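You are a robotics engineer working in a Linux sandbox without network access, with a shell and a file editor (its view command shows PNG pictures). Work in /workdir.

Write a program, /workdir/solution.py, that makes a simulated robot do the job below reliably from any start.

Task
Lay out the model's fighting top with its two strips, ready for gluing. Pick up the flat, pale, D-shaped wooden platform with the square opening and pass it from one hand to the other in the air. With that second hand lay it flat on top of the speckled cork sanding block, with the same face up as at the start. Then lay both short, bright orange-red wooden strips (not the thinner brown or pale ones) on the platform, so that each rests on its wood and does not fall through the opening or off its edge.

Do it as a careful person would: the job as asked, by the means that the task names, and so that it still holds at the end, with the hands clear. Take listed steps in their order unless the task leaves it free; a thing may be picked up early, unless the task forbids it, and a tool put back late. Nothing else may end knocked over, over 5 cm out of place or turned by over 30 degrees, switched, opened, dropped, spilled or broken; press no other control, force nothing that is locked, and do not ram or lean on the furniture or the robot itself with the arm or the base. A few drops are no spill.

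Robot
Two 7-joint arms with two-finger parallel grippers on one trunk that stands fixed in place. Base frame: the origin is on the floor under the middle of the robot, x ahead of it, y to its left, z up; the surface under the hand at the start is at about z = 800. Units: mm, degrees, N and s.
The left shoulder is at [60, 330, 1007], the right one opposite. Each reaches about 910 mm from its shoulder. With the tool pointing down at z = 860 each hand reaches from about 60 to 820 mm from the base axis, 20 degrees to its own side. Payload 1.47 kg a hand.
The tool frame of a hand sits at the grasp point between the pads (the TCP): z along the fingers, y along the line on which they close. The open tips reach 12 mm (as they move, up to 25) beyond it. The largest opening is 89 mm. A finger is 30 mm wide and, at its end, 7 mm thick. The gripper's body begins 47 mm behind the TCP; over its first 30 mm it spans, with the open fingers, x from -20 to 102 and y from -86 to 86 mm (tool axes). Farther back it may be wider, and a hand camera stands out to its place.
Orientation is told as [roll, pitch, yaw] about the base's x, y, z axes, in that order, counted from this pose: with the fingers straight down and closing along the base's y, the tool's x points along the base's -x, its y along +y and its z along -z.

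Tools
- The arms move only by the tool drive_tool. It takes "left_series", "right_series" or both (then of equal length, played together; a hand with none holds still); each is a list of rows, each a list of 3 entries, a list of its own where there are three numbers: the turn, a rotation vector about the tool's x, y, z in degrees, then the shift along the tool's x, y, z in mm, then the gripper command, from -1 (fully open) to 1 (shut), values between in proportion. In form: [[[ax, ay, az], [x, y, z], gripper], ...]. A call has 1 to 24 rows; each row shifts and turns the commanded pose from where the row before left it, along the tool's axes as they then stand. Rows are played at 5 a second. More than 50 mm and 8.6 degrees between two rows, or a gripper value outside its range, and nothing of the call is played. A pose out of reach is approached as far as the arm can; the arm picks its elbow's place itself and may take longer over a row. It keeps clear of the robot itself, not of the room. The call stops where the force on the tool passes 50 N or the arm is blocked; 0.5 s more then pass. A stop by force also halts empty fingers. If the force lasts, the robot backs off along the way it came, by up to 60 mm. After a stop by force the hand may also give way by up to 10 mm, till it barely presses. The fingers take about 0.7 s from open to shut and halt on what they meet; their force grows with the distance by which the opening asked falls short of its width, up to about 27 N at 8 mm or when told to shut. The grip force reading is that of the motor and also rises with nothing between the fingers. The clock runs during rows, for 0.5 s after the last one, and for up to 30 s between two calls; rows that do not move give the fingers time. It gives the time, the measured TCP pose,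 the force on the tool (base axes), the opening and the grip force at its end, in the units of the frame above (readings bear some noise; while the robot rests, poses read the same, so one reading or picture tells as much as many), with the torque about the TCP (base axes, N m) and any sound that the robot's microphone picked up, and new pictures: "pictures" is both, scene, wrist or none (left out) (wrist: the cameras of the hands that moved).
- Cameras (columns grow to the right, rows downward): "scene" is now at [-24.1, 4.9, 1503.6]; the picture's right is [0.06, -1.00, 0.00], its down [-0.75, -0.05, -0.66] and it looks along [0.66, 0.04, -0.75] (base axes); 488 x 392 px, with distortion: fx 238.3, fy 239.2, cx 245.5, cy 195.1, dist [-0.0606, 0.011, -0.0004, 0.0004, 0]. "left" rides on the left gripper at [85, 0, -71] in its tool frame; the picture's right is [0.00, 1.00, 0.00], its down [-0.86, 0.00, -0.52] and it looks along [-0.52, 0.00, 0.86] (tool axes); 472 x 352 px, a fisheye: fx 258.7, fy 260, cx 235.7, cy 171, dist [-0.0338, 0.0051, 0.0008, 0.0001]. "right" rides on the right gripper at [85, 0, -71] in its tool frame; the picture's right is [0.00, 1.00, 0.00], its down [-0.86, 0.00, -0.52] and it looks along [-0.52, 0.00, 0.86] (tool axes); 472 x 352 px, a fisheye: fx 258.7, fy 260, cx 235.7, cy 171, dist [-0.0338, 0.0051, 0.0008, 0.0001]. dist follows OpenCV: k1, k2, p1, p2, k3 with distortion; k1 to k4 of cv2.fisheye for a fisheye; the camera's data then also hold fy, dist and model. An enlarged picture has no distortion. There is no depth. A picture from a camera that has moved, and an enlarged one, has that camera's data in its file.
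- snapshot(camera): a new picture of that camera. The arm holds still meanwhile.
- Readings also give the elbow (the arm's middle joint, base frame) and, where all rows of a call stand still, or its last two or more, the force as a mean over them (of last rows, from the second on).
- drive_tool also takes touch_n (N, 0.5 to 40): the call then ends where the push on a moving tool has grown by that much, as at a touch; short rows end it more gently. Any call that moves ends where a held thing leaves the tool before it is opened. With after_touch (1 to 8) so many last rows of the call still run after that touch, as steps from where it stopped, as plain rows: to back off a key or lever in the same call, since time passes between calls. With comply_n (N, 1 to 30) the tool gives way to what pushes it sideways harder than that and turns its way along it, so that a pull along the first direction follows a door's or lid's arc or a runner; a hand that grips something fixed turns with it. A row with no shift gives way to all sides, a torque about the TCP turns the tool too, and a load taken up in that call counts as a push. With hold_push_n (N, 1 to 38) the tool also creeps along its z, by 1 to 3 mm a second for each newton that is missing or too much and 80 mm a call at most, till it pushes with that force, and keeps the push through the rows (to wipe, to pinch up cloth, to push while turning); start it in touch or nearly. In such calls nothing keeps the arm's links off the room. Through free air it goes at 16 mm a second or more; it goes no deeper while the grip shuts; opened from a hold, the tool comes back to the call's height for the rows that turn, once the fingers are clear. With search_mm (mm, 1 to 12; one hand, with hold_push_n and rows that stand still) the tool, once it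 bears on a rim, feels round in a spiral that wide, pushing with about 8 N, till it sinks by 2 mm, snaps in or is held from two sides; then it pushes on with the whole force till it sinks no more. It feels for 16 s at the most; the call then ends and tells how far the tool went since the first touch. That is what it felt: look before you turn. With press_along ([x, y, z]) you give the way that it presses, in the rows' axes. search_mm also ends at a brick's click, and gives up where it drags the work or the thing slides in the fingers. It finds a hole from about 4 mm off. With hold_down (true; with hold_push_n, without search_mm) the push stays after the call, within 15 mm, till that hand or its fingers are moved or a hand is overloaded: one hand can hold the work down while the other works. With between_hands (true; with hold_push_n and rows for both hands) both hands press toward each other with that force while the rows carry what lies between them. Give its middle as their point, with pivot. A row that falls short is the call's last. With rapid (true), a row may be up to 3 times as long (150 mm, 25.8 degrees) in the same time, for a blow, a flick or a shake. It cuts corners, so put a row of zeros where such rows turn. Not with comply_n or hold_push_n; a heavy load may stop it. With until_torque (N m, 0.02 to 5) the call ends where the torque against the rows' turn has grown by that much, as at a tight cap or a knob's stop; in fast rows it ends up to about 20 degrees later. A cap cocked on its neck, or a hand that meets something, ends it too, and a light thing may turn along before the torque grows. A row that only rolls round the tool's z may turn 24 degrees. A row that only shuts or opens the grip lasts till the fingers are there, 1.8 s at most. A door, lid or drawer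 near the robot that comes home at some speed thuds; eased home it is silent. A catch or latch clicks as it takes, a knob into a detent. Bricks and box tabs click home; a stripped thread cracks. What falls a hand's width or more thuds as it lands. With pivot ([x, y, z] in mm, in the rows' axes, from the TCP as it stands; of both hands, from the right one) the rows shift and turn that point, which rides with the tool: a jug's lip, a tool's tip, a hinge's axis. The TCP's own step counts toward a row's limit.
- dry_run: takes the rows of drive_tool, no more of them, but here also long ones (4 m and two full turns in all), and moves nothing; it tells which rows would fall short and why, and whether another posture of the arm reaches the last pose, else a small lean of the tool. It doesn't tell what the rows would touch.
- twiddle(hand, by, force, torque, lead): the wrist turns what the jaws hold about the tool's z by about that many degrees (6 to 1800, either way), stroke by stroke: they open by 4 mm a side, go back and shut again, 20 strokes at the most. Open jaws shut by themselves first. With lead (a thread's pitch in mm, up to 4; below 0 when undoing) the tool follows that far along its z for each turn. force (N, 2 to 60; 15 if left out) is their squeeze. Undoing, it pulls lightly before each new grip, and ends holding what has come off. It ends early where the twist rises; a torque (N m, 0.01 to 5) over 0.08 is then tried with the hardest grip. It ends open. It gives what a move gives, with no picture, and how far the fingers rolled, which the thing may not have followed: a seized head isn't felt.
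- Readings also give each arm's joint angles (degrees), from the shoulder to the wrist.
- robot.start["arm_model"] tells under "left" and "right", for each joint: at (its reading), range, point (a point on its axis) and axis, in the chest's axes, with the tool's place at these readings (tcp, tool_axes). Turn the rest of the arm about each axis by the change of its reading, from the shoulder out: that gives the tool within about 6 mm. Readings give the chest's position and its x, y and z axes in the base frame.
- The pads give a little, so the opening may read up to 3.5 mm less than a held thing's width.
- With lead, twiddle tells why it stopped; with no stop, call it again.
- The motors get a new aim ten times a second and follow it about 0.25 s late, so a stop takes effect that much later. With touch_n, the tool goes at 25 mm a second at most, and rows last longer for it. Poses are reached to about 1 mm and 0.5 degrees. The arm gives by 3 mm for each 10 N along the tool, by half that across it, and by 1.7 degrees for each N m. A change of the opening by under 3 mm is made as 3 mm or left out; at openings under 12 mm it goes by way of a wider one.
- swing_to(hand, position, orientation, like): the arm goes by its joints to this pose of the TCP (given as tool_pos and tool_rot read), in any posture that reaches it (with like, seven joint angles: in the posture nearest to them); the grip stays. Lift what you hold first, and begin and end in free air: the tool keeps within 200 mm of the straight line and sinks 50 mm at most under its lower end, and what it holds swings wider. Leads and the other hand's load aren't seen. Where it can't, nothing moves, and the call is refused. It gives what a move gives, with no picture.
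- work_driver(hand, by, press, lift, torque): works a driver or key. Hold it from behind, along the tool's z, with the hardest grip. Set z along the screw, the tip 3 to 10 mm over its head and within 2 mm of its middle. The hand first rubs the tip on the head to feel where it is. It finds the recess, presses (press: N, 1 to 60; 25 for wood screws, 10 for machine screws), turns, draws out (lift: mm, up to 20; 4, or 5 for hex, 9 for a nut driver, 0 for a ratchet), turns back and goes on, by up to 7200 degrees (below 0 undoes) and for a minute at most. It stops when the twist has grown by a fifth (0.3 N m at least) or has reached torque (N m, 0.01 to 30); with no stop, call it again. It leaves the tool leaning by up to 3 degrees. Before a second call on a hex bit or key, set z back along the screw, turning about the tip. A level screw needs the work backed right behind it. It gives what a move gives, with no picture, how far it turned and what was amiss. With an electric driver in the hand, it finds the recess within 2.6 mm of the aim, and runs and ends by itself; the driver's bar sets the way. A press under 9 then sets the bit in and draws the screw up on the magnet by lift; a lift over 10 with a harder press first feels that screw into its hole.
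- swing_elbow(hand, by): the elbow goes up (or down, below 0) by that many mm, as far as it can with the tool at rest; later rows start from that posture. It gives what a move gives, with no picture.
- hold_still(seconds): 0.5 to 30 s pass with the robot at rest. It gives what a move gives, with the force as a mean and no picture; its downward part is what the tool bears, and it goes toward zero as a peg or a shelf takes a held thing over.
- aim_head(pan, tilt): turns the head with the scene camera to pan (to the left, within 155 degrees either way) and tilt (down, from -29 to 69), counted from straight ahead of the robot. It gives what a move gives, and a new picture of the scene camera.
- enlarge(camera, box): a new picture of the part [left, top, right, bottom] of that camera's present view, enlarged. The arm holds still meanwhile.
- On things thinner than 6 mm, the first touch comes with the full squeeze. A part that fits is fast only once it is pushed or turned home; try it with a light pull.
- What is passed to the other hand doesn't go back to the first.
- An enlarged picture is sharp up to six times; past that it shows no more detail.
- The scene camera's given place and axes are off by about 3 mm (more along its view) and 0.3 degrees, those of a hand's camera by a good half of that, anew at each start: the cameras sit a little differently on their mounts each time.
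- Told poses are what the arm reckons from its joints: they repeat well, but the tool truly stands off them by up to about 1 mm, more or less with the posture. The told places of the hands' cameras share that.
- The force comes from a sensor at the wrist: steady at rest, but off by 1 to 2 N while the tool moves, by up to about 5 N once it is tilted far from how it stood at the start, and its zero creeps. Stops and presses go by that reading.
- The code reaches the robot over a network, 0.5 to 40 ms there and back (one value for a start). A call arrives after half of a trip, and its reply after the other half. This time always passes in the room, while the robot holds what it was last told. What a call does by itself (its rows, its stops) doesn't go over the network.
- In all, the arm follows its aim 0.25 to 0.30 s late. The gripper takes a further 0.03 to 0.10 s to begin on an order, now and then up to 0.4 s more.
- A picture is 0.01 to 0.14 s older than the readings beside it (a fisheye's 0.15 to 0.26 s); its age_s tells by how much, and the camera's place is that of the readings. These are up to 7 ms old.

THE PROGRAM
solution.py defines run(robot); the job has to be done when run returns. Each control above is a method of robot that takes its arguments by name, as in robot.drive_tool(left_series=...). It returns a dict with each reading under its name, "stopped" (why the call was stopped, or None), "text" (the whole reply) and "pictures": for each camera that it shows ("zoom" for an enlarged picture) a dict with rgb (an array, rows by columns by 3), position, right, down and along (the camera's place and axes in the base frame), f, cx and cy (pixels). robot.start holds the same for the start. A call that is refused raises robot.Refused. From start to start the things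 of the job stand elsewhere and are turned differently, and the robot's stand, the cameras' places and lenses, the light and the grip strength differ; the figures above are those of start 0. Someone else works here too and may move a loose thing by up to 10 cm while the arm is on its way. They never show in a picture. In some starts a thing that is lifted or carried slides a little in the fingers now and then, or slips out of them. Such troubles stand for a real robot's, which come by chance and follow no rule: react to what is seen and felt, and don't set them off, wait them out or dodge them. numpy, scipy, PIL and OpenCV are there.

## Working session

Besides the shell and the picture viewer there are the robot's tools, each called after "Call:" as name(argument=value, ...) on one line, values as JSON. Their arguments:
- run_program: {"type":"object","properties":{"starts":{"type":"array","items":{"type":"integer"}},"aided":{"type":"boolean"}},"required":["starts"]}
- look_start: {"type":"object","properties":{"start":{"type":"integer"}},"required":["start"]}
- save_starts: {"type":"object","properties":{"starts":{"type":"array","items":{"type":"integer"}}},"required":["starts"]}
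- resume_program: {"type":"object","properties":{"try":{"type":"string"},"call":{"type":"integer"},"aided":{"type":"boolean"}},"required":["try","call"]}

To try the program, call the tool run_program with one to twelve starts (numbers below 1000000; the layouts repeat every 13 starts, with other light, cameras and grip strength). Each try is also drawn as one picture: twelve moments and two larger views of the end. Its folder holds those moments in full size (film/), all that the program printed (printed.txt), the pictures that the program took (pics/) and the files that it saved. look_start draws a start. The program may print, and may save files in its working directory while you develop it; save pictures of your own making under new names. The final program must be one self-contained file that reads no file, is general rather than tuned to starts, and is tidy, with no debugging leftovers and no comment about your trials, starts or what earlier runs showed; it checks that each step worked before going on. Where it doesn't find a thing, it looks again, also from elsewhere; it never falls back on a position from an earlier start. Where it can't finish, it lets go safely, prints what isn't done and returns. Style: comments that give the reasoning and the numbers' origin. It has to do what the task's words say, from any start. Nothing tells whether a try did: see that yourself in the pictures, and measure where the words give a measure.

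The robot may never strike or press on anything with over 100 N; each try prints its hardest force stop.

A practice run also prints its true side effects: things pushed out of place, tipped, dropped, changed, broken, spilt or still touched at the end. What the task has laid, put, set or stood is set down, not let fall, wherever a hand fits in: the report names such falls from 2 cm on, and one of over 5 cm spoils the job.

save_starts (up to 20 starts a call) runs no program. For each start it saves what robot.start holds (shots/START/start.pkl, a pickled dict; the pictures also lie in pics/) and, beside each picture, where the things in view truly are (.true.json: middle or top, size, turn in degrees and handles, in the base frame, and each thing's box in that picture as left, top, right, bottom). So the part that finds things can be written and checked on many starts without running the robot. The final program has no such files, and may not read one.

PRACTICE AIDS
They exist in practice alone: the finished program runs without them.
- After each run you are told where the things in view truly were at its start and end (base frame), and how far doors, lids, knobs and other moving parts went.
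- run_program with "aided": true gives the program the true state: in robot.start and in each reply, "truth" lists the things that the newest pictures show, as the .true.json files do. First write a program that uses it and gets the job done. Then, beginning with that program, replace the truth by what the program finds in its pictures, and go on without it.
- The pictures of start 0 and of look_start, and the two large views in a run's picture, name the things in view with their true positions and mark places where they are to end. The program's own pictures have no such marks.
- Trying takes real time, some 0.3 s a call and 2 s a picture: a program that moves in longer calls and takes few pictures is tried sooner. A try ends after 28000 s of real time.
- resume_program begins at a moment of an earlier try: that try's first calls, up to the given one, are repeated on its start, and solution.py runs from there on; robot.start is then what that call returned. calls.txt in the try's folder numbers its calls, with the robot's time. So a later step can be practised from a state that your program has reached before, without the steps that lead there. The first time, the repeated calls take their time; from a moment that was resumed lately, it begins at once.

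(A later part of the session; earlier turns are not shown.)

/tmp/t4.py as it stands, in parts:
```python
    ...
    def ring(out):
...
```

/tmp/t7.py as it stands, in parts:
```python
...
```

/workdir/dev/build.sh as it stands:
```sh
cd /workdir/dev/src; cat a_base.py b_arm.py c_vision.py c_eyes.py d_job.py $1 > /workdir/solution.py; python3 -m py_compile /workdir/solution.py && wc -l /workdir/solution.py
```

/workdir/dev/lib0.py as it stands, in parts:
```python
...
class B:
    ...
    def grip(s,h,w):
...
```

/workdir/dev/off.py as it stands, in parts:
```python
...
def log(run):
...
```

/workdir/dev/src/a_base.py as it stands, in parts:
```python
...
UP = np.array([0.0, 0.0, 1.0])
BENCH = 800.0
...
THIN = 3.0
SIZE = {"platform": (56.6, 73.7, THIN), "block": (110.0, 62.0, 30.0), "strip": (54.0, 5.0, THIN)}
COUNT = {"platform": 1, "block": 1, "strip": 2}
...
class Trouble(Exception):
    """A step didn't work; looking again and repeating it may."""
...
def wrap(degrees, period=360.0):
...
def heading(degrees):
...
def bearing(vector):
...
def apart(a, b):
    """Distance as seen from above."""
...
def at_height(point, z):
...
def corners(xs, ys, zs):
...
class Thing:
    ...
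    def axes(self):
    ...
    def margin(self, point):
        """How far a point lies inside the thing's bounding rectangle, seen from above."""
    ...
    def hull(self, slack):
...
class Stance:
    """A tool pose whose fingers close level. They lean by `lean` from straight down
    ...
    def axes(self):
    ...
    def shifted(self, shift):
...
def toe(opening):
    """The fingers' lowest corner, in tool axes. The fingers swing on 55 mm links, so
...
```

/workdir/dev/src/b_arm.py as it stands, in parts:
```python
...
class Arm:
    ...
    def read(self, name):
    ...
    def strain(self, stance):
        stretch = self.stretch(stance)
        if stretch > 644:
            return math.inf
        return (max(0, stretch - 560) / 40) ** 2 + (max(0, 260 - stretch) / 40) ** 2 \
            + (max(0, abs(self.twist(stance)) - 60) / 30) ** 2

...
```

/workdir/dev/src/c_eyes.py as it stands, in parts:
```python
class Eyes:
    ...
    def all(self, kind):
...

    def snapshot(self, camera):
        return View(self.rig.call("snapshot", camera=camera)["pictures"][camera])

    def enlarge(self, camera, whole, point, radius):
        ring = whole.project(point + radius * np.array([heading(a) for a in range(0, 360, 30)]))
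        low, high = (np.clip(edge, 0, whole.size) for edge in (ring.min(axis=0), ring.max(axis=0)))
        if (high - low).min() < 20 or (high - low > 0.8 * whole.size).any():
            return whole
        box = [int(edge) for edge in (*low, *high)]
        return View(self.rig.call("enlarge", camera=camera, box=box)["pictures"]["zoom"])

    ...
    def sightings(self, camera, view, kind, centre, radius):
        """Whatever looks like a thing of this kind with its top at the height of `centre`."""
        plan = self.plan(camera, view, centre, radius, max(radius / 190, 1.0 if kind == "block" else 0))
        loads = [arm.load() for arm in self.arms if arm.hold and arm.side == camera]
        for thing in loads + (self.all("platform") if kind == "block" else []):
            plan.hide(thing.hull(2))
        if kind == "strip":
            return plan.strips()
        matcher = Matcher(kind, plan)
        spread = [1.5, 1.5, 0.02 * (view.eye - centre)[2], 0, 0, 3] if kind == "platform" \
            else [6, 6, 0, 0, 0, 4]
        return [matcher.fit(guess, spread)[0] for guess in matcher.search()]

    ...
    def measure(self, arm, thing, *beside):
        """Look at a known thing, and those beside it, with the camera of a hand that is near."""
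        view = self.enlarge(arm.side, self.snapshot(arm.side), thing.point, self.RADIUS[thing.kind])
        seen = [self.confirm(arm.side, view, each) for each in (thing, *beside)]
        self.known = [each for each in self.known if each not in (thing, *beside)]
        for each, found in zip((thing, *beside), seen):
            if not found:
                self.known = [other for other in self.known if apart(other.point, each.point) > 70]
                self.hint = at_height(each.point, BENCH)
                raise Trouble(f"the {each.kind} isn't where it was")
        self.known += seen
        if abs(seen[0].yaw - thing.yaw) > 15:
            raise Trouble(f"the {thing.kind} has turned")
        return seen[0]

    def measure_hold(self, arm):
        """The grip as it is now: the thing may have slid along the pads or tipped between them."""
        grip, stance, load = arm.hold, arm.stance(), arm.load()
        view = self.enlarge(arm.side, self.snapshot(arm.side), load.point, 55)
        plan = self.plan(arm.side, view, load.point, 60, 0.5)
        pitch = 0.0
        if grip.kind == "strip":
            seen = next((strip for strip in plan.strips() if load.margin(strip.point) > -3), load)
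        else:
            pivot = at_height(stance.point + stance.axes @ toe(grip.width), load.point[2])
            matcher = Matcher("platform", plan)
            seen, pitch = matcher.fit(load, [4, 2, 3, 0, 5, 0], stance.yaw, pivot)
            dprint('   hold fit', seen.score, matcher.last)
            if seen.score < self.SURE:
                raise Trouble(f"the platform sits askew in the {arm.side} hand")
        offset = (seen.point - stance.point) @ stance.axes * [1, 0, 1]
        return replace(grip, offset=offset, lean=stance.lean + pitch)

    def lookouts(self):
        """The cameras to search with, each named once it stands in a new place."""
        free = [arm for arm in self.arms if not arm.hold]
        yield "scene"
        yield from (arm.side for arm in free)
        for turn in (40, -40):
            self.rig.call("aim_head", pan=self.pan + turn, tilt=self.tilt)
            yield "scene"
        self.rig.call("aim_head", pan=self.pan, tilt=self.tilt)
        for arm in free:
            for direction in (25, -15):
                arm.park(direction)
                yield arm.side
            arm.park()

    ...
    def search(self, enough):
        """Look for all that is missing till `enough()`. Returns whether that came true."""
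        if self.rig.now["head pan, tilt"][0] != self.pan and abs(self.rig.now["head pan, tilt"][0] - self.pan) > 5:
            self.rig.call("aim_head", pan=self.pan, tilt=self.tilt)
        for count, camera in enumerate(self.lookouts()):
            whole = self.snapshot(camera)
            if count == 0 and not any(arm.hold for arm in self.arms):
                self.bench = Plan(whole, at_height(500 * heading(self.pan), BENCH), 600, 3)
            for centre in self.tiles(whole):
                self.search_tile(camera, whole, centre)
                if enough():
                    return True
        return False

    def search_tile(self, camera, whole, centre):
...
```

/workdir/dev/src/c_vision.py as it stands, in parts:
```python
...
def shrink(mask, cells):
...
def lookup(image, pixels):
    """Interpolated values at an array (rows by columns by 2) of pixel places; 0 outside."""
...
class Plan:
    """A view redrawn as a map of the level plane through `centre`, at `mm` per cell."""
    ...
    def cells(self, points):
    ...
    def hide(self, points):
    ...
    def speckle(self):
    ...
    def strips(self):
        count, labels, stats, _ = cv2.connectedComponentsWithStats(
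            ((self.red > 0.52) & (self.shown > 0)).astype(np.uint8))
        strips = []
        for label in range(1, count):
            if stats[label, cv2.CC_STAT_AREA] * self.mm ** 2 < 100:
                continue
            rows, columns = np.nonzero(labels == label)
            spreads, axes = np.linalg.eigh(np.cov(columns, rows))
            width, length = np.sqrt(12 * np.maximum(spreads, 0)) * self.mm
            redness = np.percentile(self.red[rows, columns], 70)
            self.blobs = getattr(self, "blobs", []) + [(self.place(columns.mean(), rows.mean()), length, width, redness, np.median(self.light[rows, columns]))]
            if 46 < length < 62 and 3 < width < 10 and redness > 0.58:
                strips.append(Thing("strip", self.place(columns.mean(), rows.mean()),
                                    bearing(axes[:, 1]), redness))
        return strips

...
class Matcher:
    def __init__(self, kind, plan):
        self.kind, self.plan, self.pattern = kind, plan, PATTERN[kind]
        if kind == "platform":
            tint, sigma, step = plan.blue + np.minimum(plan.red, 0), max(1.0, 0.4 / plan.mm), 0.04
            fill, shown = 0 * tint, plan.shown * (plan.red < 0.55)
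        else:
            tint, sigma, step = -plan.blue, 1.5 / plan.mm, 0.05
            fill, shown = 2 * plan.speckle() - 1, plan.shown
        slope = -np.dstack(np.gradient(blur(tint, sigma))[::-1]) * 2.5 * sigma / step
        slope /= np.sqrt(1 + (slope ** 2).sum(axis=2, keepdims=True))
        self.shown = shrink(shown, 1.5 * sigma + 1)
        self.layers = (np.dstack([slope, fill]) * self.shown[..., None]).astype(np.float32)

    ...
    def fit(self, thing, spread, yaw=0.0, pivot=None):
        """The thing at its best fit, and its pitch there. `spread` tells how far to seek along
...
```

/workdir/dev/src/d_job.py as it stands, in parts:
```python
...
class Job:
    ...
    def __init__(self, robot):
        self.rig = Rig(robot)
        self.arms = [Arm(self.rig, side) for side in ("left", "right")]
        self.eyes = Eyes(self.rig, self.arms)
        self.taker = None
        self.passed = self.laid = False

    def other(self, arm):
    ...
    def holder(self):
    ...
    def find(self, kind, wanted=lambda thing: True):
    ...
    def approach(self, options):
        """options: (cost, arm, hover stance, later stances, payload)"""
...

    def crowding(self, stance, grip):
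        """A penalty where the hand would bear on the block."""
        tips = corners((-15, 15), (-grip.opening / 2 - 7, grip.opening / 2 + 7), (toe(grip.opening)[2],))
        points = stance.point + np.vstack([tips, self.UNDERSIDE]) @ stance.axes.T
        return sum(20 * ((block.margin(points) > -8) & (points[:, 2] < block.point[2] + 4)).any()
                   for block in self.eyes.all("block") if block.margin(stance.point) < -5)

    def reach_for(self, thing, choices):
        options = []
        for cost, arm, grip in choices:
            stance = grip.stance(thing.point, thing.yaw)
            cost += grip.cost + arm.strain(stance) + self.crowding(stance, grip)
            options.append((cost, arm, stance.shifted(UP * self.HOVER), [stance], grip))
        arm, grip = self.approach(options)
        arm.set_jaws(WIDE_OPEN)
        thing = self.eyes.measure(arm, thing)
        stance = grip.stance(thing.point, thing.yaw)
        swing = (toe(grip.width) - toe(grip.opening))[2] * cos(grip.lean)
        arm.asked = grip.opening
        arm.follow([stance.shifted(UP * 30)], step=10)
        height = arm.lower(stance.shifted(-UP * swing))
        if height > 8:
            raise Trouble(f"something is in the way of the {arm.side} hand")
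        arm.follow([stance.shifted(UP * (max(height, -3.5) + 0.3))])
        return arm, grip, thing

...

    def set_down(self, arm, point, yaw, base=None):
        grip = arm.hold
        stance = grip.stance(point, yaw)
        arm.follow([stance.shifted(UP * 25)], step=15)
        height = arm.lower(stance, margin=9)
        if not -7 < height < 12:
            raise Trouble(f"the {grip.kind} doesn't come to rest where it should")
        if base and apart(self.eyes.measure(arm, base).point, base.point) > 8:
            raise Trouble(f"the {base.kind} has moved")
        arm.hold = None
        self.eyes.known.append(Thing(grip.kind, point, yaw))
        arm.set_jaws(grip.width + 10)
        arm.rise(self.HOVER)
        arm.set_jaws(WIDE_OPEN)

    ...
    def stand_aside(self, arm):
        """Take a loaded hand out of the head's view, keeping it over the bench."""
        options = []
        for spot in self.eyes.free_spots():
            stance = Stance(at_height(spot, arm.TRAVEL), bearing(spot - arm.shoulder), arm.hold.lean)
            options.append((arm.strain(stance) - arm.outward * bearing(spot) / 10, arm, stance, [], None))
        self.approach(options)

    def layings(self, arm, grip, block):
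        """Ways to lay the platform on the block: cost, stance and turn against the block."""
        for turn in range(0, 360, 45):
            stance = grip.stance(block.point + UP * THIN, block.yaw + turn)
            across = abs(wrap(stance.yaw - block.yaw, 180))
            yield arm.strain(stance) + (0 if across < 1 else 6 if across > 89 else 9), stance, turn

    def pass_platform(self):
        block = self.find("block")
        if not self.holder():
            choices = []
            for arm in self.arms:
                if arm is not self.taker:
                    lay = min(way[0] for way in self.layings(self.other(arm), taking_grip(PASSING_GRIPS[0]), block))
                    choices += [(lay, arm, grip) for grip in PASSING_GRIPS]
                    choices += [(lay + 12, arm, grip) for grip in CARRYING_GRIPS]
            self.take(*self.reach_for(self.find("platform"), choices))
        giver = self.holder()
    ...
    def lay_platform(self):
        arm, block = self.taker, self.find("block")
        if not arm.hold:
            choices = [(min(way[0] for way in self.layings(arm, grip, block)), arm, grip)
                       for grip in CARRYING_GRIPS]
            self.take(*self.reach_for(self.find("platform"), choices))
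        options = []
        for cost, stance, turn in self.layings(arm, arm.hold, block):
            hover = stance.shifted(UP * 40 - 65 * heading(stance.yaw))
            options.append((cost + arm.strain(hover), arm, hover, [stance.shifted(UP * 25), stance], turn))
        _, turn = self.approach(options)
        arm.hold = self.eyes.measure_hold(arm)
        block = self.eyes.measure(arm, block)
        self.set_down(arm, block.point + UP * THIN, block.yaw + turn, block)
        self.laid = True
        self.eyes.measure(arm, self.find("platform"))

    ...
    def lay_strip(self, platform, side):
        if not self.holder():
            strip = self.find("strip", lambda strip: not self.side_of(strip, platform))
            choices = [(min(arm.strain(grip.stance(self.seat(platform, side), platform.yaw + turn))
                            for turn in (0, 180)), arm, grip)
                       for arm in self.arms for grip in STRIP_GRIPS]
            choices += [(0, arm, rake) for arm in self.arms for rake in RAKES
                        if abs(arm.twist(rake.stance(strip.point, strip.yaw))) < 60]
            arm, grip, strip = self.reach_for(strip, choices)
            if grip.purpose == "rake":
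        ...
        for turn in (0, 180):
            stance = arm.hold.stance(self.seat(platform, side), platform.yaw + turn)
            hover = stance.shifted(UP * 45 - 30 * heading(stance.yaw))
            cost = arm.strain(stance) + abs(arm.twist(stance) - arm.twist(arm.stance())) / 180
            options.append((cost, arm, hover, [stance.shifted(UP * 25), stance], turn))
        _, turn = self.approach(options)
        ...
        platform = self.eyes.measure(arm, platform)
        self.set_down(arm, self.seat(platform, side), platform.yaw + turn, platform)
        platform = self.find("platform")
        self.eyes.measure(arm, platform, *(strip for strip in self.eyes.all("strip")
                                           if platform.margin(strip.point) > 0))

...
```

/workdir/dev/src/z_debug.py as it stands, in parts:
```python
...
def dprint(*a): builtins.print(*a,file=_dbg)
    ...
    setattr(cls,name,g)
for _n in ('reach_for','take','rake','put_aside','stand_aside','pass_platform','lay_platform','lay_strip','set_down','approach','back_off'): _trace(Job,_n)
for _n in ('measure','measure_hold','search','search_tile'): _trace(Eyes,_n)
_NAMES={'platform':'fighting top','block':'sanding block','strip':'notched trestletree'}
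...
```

View /tmp/m.png

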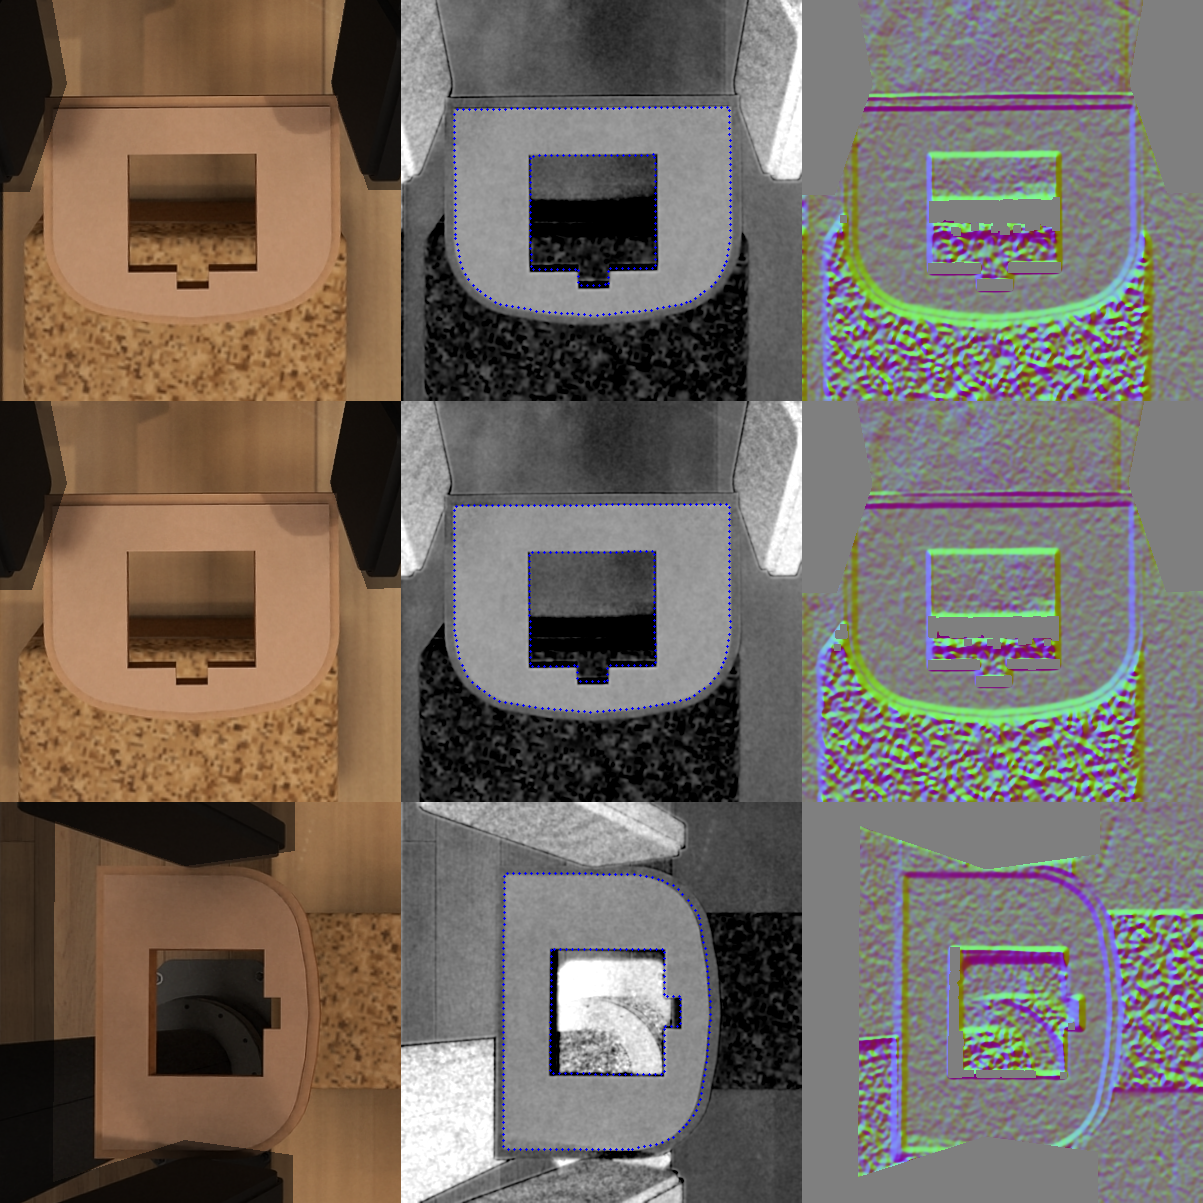

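```bash
cd /workdir/dev/src; python3 - <<'E'
def sub(f,*pairs):
    s=open(f).read()
    for a,b in pairs:
        assert s.count(a)==1,(f,a,s.count(a))
        s=s.replace(a,b)
    open(f,'w').write(s)
sub('c_vision.py',
("fill, shown = 0 * tint, plan.shown * (plan.red < 0.55)","fill = 0 * tint"),
("fill, shown = 2 * plan.speckle() - 1, plan.shown","fill = 2 * plan.speckle() - 1"),
("shrink(shown, 1.5","shrink(plan.shown, 1.5"),
("""        count, labels, stats, _ = cv2.connectedComponentsWithStats(
            ((self.red > 0.52) & (self.shown > 0)).astype(np.uint8))
""","""        lit = (self.red + self.light > math.log(45)) & (self.shown > 0)
        count, labels, stats, _ = cv2.connectedComponentsWithStats(((self.red > 0.52) & lit).astype(np.uint8))
"""),
)
sub('b_arm.py',("max(0, 260 - stretch)","max(0, 235 - stretch)"))
sub('c_eyes.py',
("""        low, high = (np.clip(edge, 0, whole.size) for edge in (ring.min(axis=0), ring.max(axis=0)))
        if (high - low).min() < 20 or""","""        low = np.clip(np.minimum(ring.min(axis=0), ring.mean(axis=0) - whole.size / 12), 0, whole.size)
        high = np.clip(np.maximum(ring.max(axis=0), ring.mean(axis=0) + whole.size / 12), 0, whole.size)
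        if (high - low).min() < 20 or"""),
("""        for thing in loads + (self.all("platform") if kind == "block" else []):
            plan.hide(thing.hull(2))
""","""        for thing in loads + self.all({"block": "platform", "platform": "strip"}.get(kind)):
            plan.hide(thing.hull(1.5))
"""),
("""        plan = self.plan(arm.side, view, load.point, 60, 0.5)
        pitch = 0.0
        if grip.kind == "strip":
            seen = next((strip for strip in plan.strips() if load.margin(strip.point) > -3), load)
        else:
            pivot = at_height(stance.point + stance.axes @ toe(grip.width), load.point[2])
            matcher = Matcher("platform", plan)
            seen, pitch = matcher.fit(load, [4, 2, 3, 0, 5, 0], stance.yaw, pivot)
            dprint('   hold fit', seen.score, matcher.last)
""","""        if grip.kind == "strip":
            strips = Plan(view, load.point, 60, 0.4).strips()
            seen, pitch = next((strip for strip in strips if load.margin(strip.point) > -3), load), 0.0
        else:
            pivot = at_height(stance.point + stance.axes @ toe(grip.width), load.point[2])
            matcher = Matcher("platform", self.plan(arm.side, view, load.point, 60, 0.5))
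            fits = [matcher.fit(load, [4, 1.5, 2, 0, tip, 0], stance.yaw, pivot) for tip in (0, 8, 20)]
            dprint('   hold fits', [(round(f[0].score, 2), round(float(f[1]), 1)) for f in fits])
            seen, pitch = max(fits, key=lambda fit: fit[0].score - 0.05 * (fit[1] != 0))
"""),
("""    def lookouts(self):""","""    def cork_shows(self, arm):
        \"\"\"Whether the opening of the held platform shows cork in all its corners.\"\"\"
        load = arm.load()
        plan = Plan(self.enlarge(arm.side, self.snapshot(arm.side), load.point, 40), load.point, 25, 0.5)
        places = load.point + corners((-8, 0, 8), (-9, 0, 9), (0,)) @ load.axes.T
        dprint('   cork', lookup(plan.speckle().astype(np.float32), plan.cells(places)[None]).round(2))
        return lookup(plan.speckle().astype(np.float32), plan.cells(places)[None]).min() > 0.7

    def lookouts(self):"""),
("""        if self.rig.now["head pan, tilt"][0] != self.pan and abs(self.rig.now["head pan, tilt"][0] - self.pan) > 5:""","""        if abs(self.rig.now["head pan, tilt"][0] - self.pan) > 5:"""),
("""                self.search_tile(camera, whole, centre)
                if enough():
                    return True
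""","""                if any(map(self.missing, COUNT)):
                    self.search_tile(camera, whole, centre)
            if enough():
                return True
"""),
)
sub('d_job.py',
("self.taker = None\n","self.taker = self.block = None\n"),
("""    def crowding(self""","""    def size_up_block(self):
        \"\"\"The head places things to 2 cm only, so a free hand takes a close look at the block.\"\"\"
        if self.find("block") is not self.block:
            self.block, options = self.find("block"), []
            for arm in self.arms:
                yaw = bearing(self.block.point - arm.shoulder)
                for lean, ahead in ((30, 55), (55, 105)) if not arm.hold else ():
                    stance = Stance(self.block.point + 100 * UP - ahead * heading(yaw), yaw, lean)
                    options.append((arm.strain(stance) + lean / 30, arm, stance, [], None))
            arm, _ = self.approach(options)
            self.block = self.eyes.measure(arm, self.block)
        return self.block

    def crowding(self"""),
("""        return sum(20 * ((block.margin(points) > -8) & (points[:, 2] < block.point[2] + 4)).any()
                   for block in self.eyes.all("block") if block.margin(stance.point) < -5)
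""","""        return 20 * ((self.block.margin(points) > -8) & (points[:, 2] < self.block.point[2] + 4)).any()
"""),
("cost += grip.cost + arm.strain(stance) + self.crowding(stance, grip)","cost += grip.cost + arm.strain(stance) + self.crowding(stance, grip) * (thing.point[2] < BENCH + 20)"),
("def set_down(self, arm, point, yaw, base=None):","def set_down(self, arm, point, yaw, supported=lambda: True):"),
("""        if base and apart(self.eyes.measure(arm, base).point, base.point) > 8:
            raise Trouble(f"the {base.kind} has moved")
""",""),
("""        if not -7 < height < 12:
""","""        if not (supported() and -7 < height < 12):
"""),
("""            options.append((arm.strain(stance) - arm.outward * bearing(spot) / 10, arm, stance, [], None))
""","""            aside = arm.outward * (bearing(spot) - bearing(self.eyes.hint))
            options.append((arm.strain(stance) + abs(aside - 35) / 5, arm, stance, [], None))
"""),
("""            stance = grip.stance(block.point + UP * THIN, block.yaw + turn)
            across = abs(wrap(stance.yaw - block.yaw, 180))
            yield arm.strain(stance) + (0 if across < 1 else 6 if across > 89 else 9), stance, turn
""","""            yaw = block.yaw + turn
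            straddles = (turn + grip.turn) % 180 == 0 and grip.width > SIZE["block"][1]
            point = block.point + UP * THIN + (0 if straddles else 5) * heading(yaw + grip.turn)
            stance = grip.stance(point, yaw)
            cost = arm.strain(stance) + (0 if straddles else 10 if turn % 90 else 8)
            yield cost, arm, stance.shifted(UP * 40), [stance], (point, yaw)
"""),
("""        \"\"\"Ways to lay the platform on the block: cost, stance and turn against the block.\"\"\"""","""        \"\"\"Options for laying the platform on the block.\"\"\""""),
("""        block = self.find("block")
        if not self.holder():""","""        block = self.size_up_block()
        if not self.holder():"""),
("""arm, block = self.taker, self.find("block")""","""arm, block = self.taker, self.size_up_block()"""),
("""        options = []
        for cost, stance, turn in self.layings(arm, arm.hold, block):
            hover = stance.shifted(UP * 40 - 65 * heading(stance.yaw))
            options.append((cost + arm.strain(hover), arm, hover, [stance.shifted(UP * 25), stance], turn))
        _, turn = self.approach(options)
        arm.hold = self.eyes.measure_hold(arm)
        block = self.eyes.measure(arm, block)
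        self.set_down(arm, block.point + UP * THIN, block.yaw + turn, block)
""","""        _, (point, yaw) = self.approach(self.layings(arm, arm.hold, block))
        arm.hold = self.eyes.measure_hold(arm)
        self.set_down(arm, point, yaw, lambda: self.eyes.cork_shows(arm) or self.eyes.forget(block))
"""),
("""            hover = stance.shifted(UP * 45 - 30 * heading(stance.yaw))
""",""),
("options.append((cost, arm, hover, [stance.shifted(UP * 25), stance], turn))","options.append((cost, arm, stance.shifted(UP * 40), [stance], turn))"),
("""platform.yaw + turn, platform)
""","""platform.yaw + turn,
                      lambda: apart(self.eyes.measure(arm, platform).point, platform.point) < 5)
"""),
)
sub('c_eyes.py',
("""                self.known = [other for other in self.known if apart(other.point, each.point) > 70]
                self.hint = at_height(each.point, BENCH)
""","""                self.forget(each)
"""),
("""    def snapshot(self, camera):""","""    def forget(self, thing):
        \"\"\"A thing has moved; whatever lay on or under it may have moved too.\"\"\"
        self.known = [other for other in self.known if apart(other.point, thing.point) > 60]
        self.hint = at_height(thing.point, BENCH)

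    def snapshot(self, camera):"""))
sub('z_debug.py',("'measure_hold','search'","'measure_hold','cork_shows','search'"),("('reach_for',","('size_up_block','reach_for',"))
E
sh /workdir/dev/build.sh z_debug.py; cd /workdir; PYTHONPATH=dev:$PYTHONPATH python3 /tmp/t7.py
cat > dev/show.sh <<'E'
#!/bin/sh
# compact view of a debug log
grep -v -E '^[0-9]+ (t[0-9]+ ([lr]|SWING) |snapshot|enlarge)' $1/debug.txt | sed 's/np.float64//g; s/array//g' | cut -c1-${2:-150} | grep -v -E 'search_tile|>> approach|lower S|SIGHT scene [a-z]* 230| s0.[0-3]|>> measure|size_up|>> cork'
E
chmod +x dev/show.sh
```

```text
1133 /workdir/solution.py
start0 48 58 0 tilt 0 [72 74 75 77 78 78 77 76 73 68 63]
start0 60 60 180 tilt 0 [72 75 78 81 84 84 82 77 72 66 58]
start3 32 58 0 tilt 1 [68 70 72 73 75 76 76 75 73 69 64]
start3 44 60 180 tilt 1 [74 77 80 81 80 80 77 72 67 55 52]
start3 63 55 180 tilt 4 [66 69 72 75 78 79 79 79 77 73 69]
start3 118 32 180 tilt 0 [55 62 67 71 72 73 72 70 68 65 62]
start5 28 58 0 tilt 0 [71 73 74 75 76 77 76 75 73 69 64]
start5 40 60 180 tilt 1 [74 77 80 81 81 81 78 73 69 65 55]
start5 61 57 180 tilt 0 [77 79 81 82 82 82 80 75 69 66 56]
start5 130 20 180 tilt 0 [42 44 52 59 62 61 58 52 51 39 35]
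start5 134 20 180 tilt 0 [42 45 53 59 62 60 55 54 54 53 51]
```

Call:
run_program(starts=[3,5,6,7,8,11], aided=true)

```text
start 3: the program ran to its end; ended at 518 s after 269 calls; force stops 0; side effects: none; picture: runs/018_start3/film.png
truly, at the start (base frame, mm): fighting top middle [781.0, 97.0, 805.0], turned -86.0 degrees; sanding block middle [438.0, -43.0, 815.0], turned -119.0 degrees; notched trestletree middle [775.0, -166.0, 805.0], turned 65.0 degrees; notched trestletree middle [423.0, 227.0, 802.0], turned -100.0 degrees; pin vice middle [721.0, 191.0, 810.0], turned -22.0 degrees
truly, at the end (base frame, mm): fighting top middle [436.0, -39.0, 832.0], turned -117.0 degrees; sanding block middle [437.0, -43.0, 815.0], turned -119.0 degrees; notched trestletree middle [417.0, -30.0, 835.0], turned 63.0 degrees; notched trestletree middle [457.0, -51.0, 835.0], turned -118.0 degrees
truly, parts that move: drill switch turns from -12 (shut) to 12 (open) degrees: -12 at the start, -12 to -12 on the way, -12 at the end; drill chuck turns from 0 (shut) to 360 (open) degrees: 0 at the start, 0 to 0 on the way, 0 at the end; drill quill slides from 0 (shut) to 30 (open) mm: -0 at the start, -0 to -0 on the way, -0 at the end; drill feed lever turns from 0 (shut) to 60 (open) degrees: -0 at the start, -0 to -0 on the way, -0 at the end
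Trying again: the right hand missed the strip.
Trying again: the strip isn't where it was.
Trying again: the right hand didn't arrive (out of reach).
Done: the platform lies on the block with both strips on it.

start 5: the program ran to its end; ended at 310 s after 157 calls; force stops 0; side effects: none; picture: runs/018_start5/film.png
truly, at the start (base frame, mm): fighting top middle [781.0, 97.0, 805.0], turned -86.0 degrees; sanding block middle [464.0, -134.0, 815.0], turned -180.0 degrees; notched trestletree middle [921.0, -221.0, 805.0], turned 24.0 degrees; notched trestletree middle [456.0, -28.0, 802.0], turned -78.0 degrees; vice knob middle [696.0, 840.0, 830.0], turned to 0.0 degrees (shut 0.0, open 2160.0); vice jaw middle [763.0, 840.0, 844.0], slid to 0.0 (shut 0.0, open 18.0); cotton rag middle [740.0, -398.0, 801.0], its own corners [[664.0, -344.0, 801.0], [665.0, -346.0, 803.0], [815.0, -348.0, 802.0], [814.0, -347.0, 801.0]], 52% lying open
truly, at the end (base frame, mm): fighting top middle [463.0, -136.0, 832.0], turned 179.0 degrees; sanding block middle [464.0, -134.0, 815.0], turned -180.0 degrees; notched trestletree middle [921.0, -221.0, 805.0], turned 24.0 degrees; notched trestletree middle [460.0, -161.0, 835.0], turned 0.0 degrees
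truly, parts that move: vice knob turns from 0 (shut) to 2160 (open) degrees: 0 at the start, 0 to 0 on the way, 0 at the end; vice jaw slides from 0 (shut) to 18 (open) mm: 0 at the start, 0 to 0 on the way, 0 at the end
Trying again: no hand finds a way.
Trying again: no hand finds a way.
Trying again: no hand finds a way.
Trying again: no hand finds a way.
Trying again: no hand finds a way.
Trying again: no hand finds a way.
Trying again: no hand finds a way.
Trying again: no hand finds a way.
Trying again: no hand finds a way.
Not done: laying 1 of the strips; repeated tries didn't help.

start 6: the program ran to its end; ended at 403 s after 213 calls; force stops 0; side effects: none; picture: runs/018_start6/film.png
truly, at the start (base frame, mm): fighting top middle [731.0, 97.0, 805.0], turned -86.0 degrees; sanding block middle [523.0, -161.0, 815.0], turned 104.0 degrees; notched trestletree middle [710.0, -143.0, 805.0], turned 113.0 degrees; notched trestletree middle [471.0, 221.0, 802.0], turned 79.0 degrees; cotton rag middle [690.0, -398.0, 801.0], its own corners [[614.0, -344.0, 801.0], [615.0, -346.0, 803.0], [765.0, -348.0, 802.0], [764.0, -347.0, 801.0]], 52% lying open; walnut batten middle [691.0, 37.0, 804.0], turned -129.0 degrees; pin vice middle [671.0, 191.0, 810.0], turned -22.0 degrees; empty zip bag middle [746.0, -20.0, 804.0], its own corners [[724.0, 56.0, 804.0], [679.0, -71.0, 804.0], [766.0, -102.0, 804.0], [811.0, 24.0, 804.0]], 100% lying open
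truly, at the end (base frame, mm): fighting top middle [524.0, -160.0, 832.0], turned -76.0 degrees; sanding block middle [523.0, -161.0, 815.0], turned 104.0 degrees; notched trestletree middle [548.0, -155.0, 835.0], turned 105.0 degrees; notched trestletree middle [503.0, -168.0, 835.0], turned 104.0 degrees
truly, parts that move: drill switch turns from -12 (shut) to 12 (open) degrees: -12 at the start, -12 to -12 on the way, -12 at the end; drill chuck turns from 0 (shut) to 360 (open) degrees: 0 at the start, 0 to 0 on the way, 0 at the end; drill quill slides from 0 (shut) to 30 (open) mm: -0 at the start, -0 to -0 on the way, -0 at the end
Done: the platform lies on the block with both strips on it.

start 7: the program ran to its end; ended at 437 s after 224 calls; force stops 0; side effects: none; picture: runs/018_start7/film.png
truly, at the start (base frame, mm): fighting top middle [731.0, 97.0, 805.0], turned -86.0 degrees; sanding block middle [511.0, 12.0, 815.0], turned 5.0 degrees; notched trestletree middle [356.0, 127.0, 802.0], turned -83.0 degrees; pin vice middle [671.0, 191.0, 810.0], turned -22.0 degrees; glue tube cap middle [686.0, 221.0, 810.0], turned -141.0 degrees; glue tube middle [698.0, 206.0, 807.0], turned -141.0 degrees; marker cap middle [705.0, 276.0, 807.0], turned 156.0 degrees; cotton rag middle [690.0, -398.0, 801.0], its own corners [[614.0, -344.0, 801.0], [615.0, -346.0, 803.0], [765.0, -348.0, 802.0], [764.0, -347.0, 801.0]], 52% lying open; steel rule middle [711.0, 270.0, 803.0], turned 151.0 degrees; empty zip bag middle [746.0, -20.0, 804.0], its own corners [[724.0, 56.0, 804.0], [679.0, -71.0, 804.0], [766.0, -102.0, 804.0], [811.0, 24.0, 804.0]], 100% lying open; nail file middle [732.0, 149.0, 805.0], turned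 -12.0 degrees; black bottle cap middle [739.0, 175.0, 807.0], turned -90.0 degrees; paper scrap middle [745.0, 198.0, 804.0], its own corners [[720.0, 210.0, 803.0], [724.0, 163.0, 803.0], [784.0, 188.0, 804.0], [765.0, 219.0, 806.0]], 100% lying open; lime strip middle [756.0, 232.0, 804.0], turned 151.0 degrees; flat marker middle [757.0, 253.0, 807.0], turned 156.0 degrees; narrow lime strip middle [774.0, 215.0, 804.0], turned 151.0 degrees
truly, at the end (base frame, mm): fighting top middle [513.0, 10.0, 832.0], turned -174.0 degrees; sanding block middle [511.0, 12.0, 815.0], turned 5.0 degrees; notched trestletree middle [515.0, -12.0, 835.0], turned 6.0 degrees; notched trestletree middle [507.0, 33.0, 835.0], turned 6.0 degrees
Done: the platform lies on the block with both strips on it.

start 8: the program ran to its end; ended at 373 s after 197 calls; force stops 0; side effects: none; picture: runs/018_start8/film.png
truly, at the start (base frame, mm): fighting top middle [781.0, 97.0, 805.0], turned -86.0 degrees; sanding block middle [445.0, -91.0, 815.0], turned -99.0 degrees; notched trestletree middle [774.0, -227.0, 805.0], turned -168.0 degrees; notched trestletree middle [485.0, 188.0, 802.0], turned 74.0 degrees; walnut batten middle [741.0, 37.0, 804.0], turned -129.0 degrees; pin vice middle [721.0, 191.0, 810.0], turned -22.0 degrees; glue tube cap middle [736.0, 221.0, 810.0], turned -141.0 degrees; empty zip bag middle [796.0, -20.0, 804.0], its own corners [[774.0, 56.0, 804.0], [729.0, -71.0, 804.0], [816.0, -102.0, 804.0], [861.0, 24.0, 804.0]], 100% lying open; glue tube middle [748.0, 206.0, 807.0], turned -141.0 degrees; marker cap middle [755.0, 276.0, 807.0], turned 156.0 degrees; cotton rag middle [740.0, -398.0, 801.0], its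 own corners [[664.0, -344.0, 801.0], [665.0, -346.0, 803.0], [815.0, -348.0, 802.0], [814.0, -347.0, 801.0]], 52% lying open
truly, at the end (base frame, mm): fighting top middle [440.0, -87.0, 832.0], turned -98.0 degrees; sanding block middle [444.0, -91.0, 815.0], turned -99.0 degrees; notched trestletree middle [419.0, -85.0, 835.0], turned -98.0 degrees; notched trestletree middle [462.0, -92.0, 835.0], turned 82.0 degrees
truly, parts that move: drill switch turns from -12 (shut) to 12 (open) degrees: -12 at the start, -12 to -12 on the way, -12 at the end; drill chuck turns from 0 (shut) to 360 (open) degrees: 0 at the start, 0 to 0 on the way, 0 at the end; drill quill slides from 0 (shut) to 30 (open) mm: -0 at the start, -0 to -0 on the way, -0 at the end
Trying again: the left hand didn't arrive (out of reach).
Done: the platform lies on the block with both strips on it.

start 11: the program ran to its end; ended at 391 s after 215 calls; force stops 0; side effects: none; picture: runs/018_start11/film.png
truly, at the start (base frame, mm): fighting top middle [731.0, 147.0, 805.0], turned -86.0 degrees; sanding block middle [453.0, 105.0, 815.0], turned -26.0 degrees; notched trestletree middle [743.0, -107.0, 805.0], turned -173.0 degrees; notched trestletree middle [442.0, 9.0, 802.0], turned -49.0 degrees; pin vice middle [671.0, 241.0, 810.0], turned -22.0 degrees; cotton rag middle [690.0, -348.0, 801.0], its own corners [[614.0, -294.0, 801.0], [615.0, -296.0, 803.0], [765.0, -298.0, 802.0], [764.0, -297.0, 801.0]], 52% lying open; glue tube cap middle [686.0, 271.0, 810.0], turned -141.0 degrees; walnut batten middle [691.0, 87.0, 804.0], turned -129.0 degrees; glue tube middle [698.0, 256.0, 807.0], turned -141.0 degrees; empty zip bag middle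 [746.0, 30.0, 804.0], its own corners [[724.0, 106.0, 804.0], [679.0, -21.0, 804.0], [766.0, -52.0, 804.0], [811.0, 74.0, 804.0]], 100% lying open; marker cap middle [705.0, 326.0, 807.0], turned 156.0 degrees; steel rule middle [711.0, 320.0, 803.0], turned 151.0 degrees
truly, at the end (base frame, mm): fighting top middle [452.0, 105.0, 832.0], turned 154.0 degrees; sanding block middle [453.0, 105.0, 815.0], turned -26.0 degrees; notched trestletree middle [463.0, 127.0, 835.0], turned -26.0 degrees; notched trestletree middle [439.0, 88.0, 835.0], turned -27.0 degrees
truly, parts that move: drill switch turns from -12 (shut) to 12 (open) degrees: -12 at the start, -12 to -12 on the way, -12 at the end; drill chuck turns from 0 (shut) to 360 (open) degrees: 0 at the start, 0 to 0 on the way, 0 at the end
Done: the platform lies on the block with both strips on it.
```

```bash
cd /workdir; for s in 3 5 6 7 8 11; do echo == $s; f=runs/018_start$s/debug.txt; echo tiles $(grep -c search_tile $f); grep -E 'SWING|>> search $' $f | awk '{printf "%s %s |", $2,$4}'; echo; grep -E 'hold fits|cork \[|<< lower|<< approach|DRY' $f | sed 's/np.float64//g; s/array//g' | cut -c1-170 | head -40; done
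```

```text
== 3
tiles 111
t4 left |t8 right |search  |t94 left |search  |t380 left |t417 right |t463 right |search  |t476 right |t518 right |
<< approach ('left', None)
<< approach ('left', ('pass', 0, 58))
<< lower 1.7014330791187149
<< approach ('left', (([574.1,  54.8, 875. ]), -90))
   hold fits [(0.82, 0.0), (0.83, 0.4), (0.83, 0.3)]
<< approach ('right', (([439., -44., 833.]), (242.47131450418493)))
   hold fits [(0.86, 0.0), (0.86, -1.1), (0.86, -1.1)]
<< lower 1.545906887300248
   cork [[1. 1. 1. 1. 1. 1. 1. 1. 1.]]
<< approach ('right', ('carry', 0, 30))
<< lower -0.20256910676482676
<< approach ('right', ('carry', 0, 0))
<< lower -0.6909083394700701
<< approach ('right', 180)
<< lower 0.2855750127690726
<< approach ('right', ('carry', 0, 45))
<< approach ('right', ('carry', 180, 45))
<< lower -0.1899745070049903
<< approach ('right', 0)
<< lower -0.21157530290838622
== 5
tiles 61
t4 left |t8 right |search  |t83 left |search  |t241 left |t267 right |t310 left |
<< approach ('left', None)
<< approach ('left', ('pass', 0, 58))
<< lower 1.8014330791187376
<< approach ('left', (([559.4,  -4.7, 875. ]), -90))
   hold fits [(0.79, 0.0), (0.79, 0.1), (0.79, 0.1)]
<< approach ('right', (([ 463.3, -136. ,  833. ]), (180.01502090115682)))
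   hold fits [(0.85, 0.0), (0.85, 0.2), (0.85, 0.2)]
<< lower 1.1233197481406023
   cork [[1. 1. 1. 1. 1. 1. 1. 1. 1.]]
<< approach ('left', ('carry', 180, 0))
<< lower -1.4909083394701383
<< approach ('left', 0)
<< lower 0.18544150137256565
== 6
tiles 78
t4 left |t8 right |search  |t89 left |search  |t298 left |t318 right |t361 left |t403 right |
<< approach ('left', None)
<< approach ('left', ('pass', 0, 58))
<< lower 1.8014330791187376
<< approach ('left', (([529. ,   2.3, 875. ]), -90))
   hold fits [(0.81, 0.0), (0.81, 0.8), (0.81, 0.8)]
<< approach ('right', (([ 525.1, -161.9,  833. ]), (284.47043472478015)))
   hold fits [(0.86, 0.0), (0.86, -0.6), (0.86, -0.6)]
<< lower 0.1056888423483997
   cork [[1. 1. 1. 1. 1. 1. 1. 1. 1.]]
<< approach ('left', ('carry', 180, 45))
<< lower 1.5100254929950552
<< approach ('left', 180)
<< lower 0.5131982978505221
<< approach ('right', ('carry', 0, 15))
<< lower -1.9114272119414863
<< approach ('right', 180)
<< lower 0.05208313587365865
== 7
tiles 94
t4 left |t8 right |search  |t80 left |search  |t336 left |t396 right |t437 left |
<< approach ('left', None)
<< approach ('left', ('pass', 0, 58))
<< lower 1.9014330791187604
<< approach ('left', (([499.8, 136. , 875. ]), -75))
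   hold fits [(0.81, 0.0), (0.81, -0.1), (0.81, -0.1)]
<< approach ('right', (([511.6,  10.2, 833. ]), (185.3616675179609)))
   hold fits [(0.85, 0.0), (0.85, 0.0), (0.85, 0.0)]
<< lower 0.10547683246682027
   cork [[1. 1. 1. 1. 1. 1. 1. 1. 1.]]
<< approach ('right', ('carry', 180, 45))
<< lower 1.110025492995078
<< approach ('right', 0)
<< lower -0.13600470437540935
<< approach ('left', ('carry', 180, 0))
<< lower -1.5909083394700474
<< approach ('left', 0)
<< lower 0.6854748791454313
== 8
tiles 76
t4 left |t7 right |search  |t83 left |search  |t288 left |t373 right |
<< approach ('left', ('pass', 0, 58))
<< lower 1.6014330791186921
<< approach ('left', (([559.5, -38.2, 875. ]), -90))
   hold fits [(0.8, 0.0), (0.8, -0.9), (0.8, -0.9)]
<< approach ('right', (([441.8, -89.5, 833. ]), (261.5612362104273)))
   hold fits [(0.85, 0.0), (0.85, -1.5), (0.85, -1.5)]
<< lower 1.2052761776959642
   cork [[1. 1. 1. 1. 1. 1. 1. 1. 1.]]
<< approach ('right', ('carry', 0, 15))
<< lower -1.4114272119414863
<< approach ('right', 180)
<< lower 0.1682237552973902
<< approach ('right', ('carry', 180, 15))
<< lower 1.3885727880585819
<< approach ('right', 0)
<< lower 0.03626919076725699
== 11
tiles 73
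t4 left |t8 right |search  |t86 right |search  |t278 left |t344 left |t391 right |
<< approach ('right', None)
<< approach ('left', ('pass', 0, 58))
<< lower 2.3014330791187376
<< approach ('left', (([518.5, 196.5, 875. ]), -75))
   hold fits [(0.81, 0.0), (0.81, 1.2), (0.81, 1.2)]
<< approach ('right', (([452.4, 103.7, 833. ]), (153.97619622551588)))
   hold fits [(0.85, 0.0), (0.85, -0.4), (0.85, -0.4)]
<< lower 1.4469115838523976
   cork [[1. 1. 1. 1. 1. 1. 1. 1. 1.]]
<< approach ('left', ('carry', 180, 0))
<< lower -2.19090833947007
<< approach ('left', 0)
<< lower -0.014525120752978182
174 DRY right hand would fall short: row 5, 6, 7 (row 5: joint 1 at its end (1 is at the shoulder); short by 121.0 mm and 11.0 degrees; another posture of the arm reaches
175 DRY right hand would fall short: row 8, 9, 10 (row 8: joint 1 at its end (1 is at the shoulder); short by 120.0 mm and 0.0 degrees; another posture of the arm reaches
176 DRY right hand would fall short: row 8, 9, 10 (row 8: joint 1, 6 at its end (1 is at the shoulder); short by 147.0 mm and 5.0 degrees; another posture of the arm reac
177 DRY right hand would fall short: row 5, 6, 7 (row 5: the arm is stretched; short by 22.0 mm and 2.0 degrees; another posture of the arm reaches the last pose)
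178 DRY right hand would fall short: row 8, 9, 10 (row 8: joint 1 at its end (1 is at the shoulder); short by 40.0 mm and 0.0 degrees; another posture of the arm reaches 
179 DRY right hand would fall short: row 8, 9, 10 (row 8: the arm is stretched; short by 31.0 mm and 2.0 degrees; another posture of the arm reaches the last pose)
<< approach ('right', ('carry', 180, 45))
<< lower 1.7100254929951006
193 DRY right hand would fall short: row 3, 4, 5 (row 3: the arm is stretched; short by 31.0 mm and 3.0 degrees; another posture of the arm reaches the last pose)
194 DRY right hand would fall short: row 4, 5, 6 (row 4: the arm is stretched; short by 20.0 mm and 0.0 degrees; another posture of the arm reaches the last pose)
195 DRY right hand would fall short: row 3, 4, 5, 6, 7, 8 (row 3: joint 7 at its end (1 is at the shoulder); short by 18.0 mm and 7.0 degrees; another posture of the arm 
<< approach ('right', 180)
<< lower 0.5761503564798431
```

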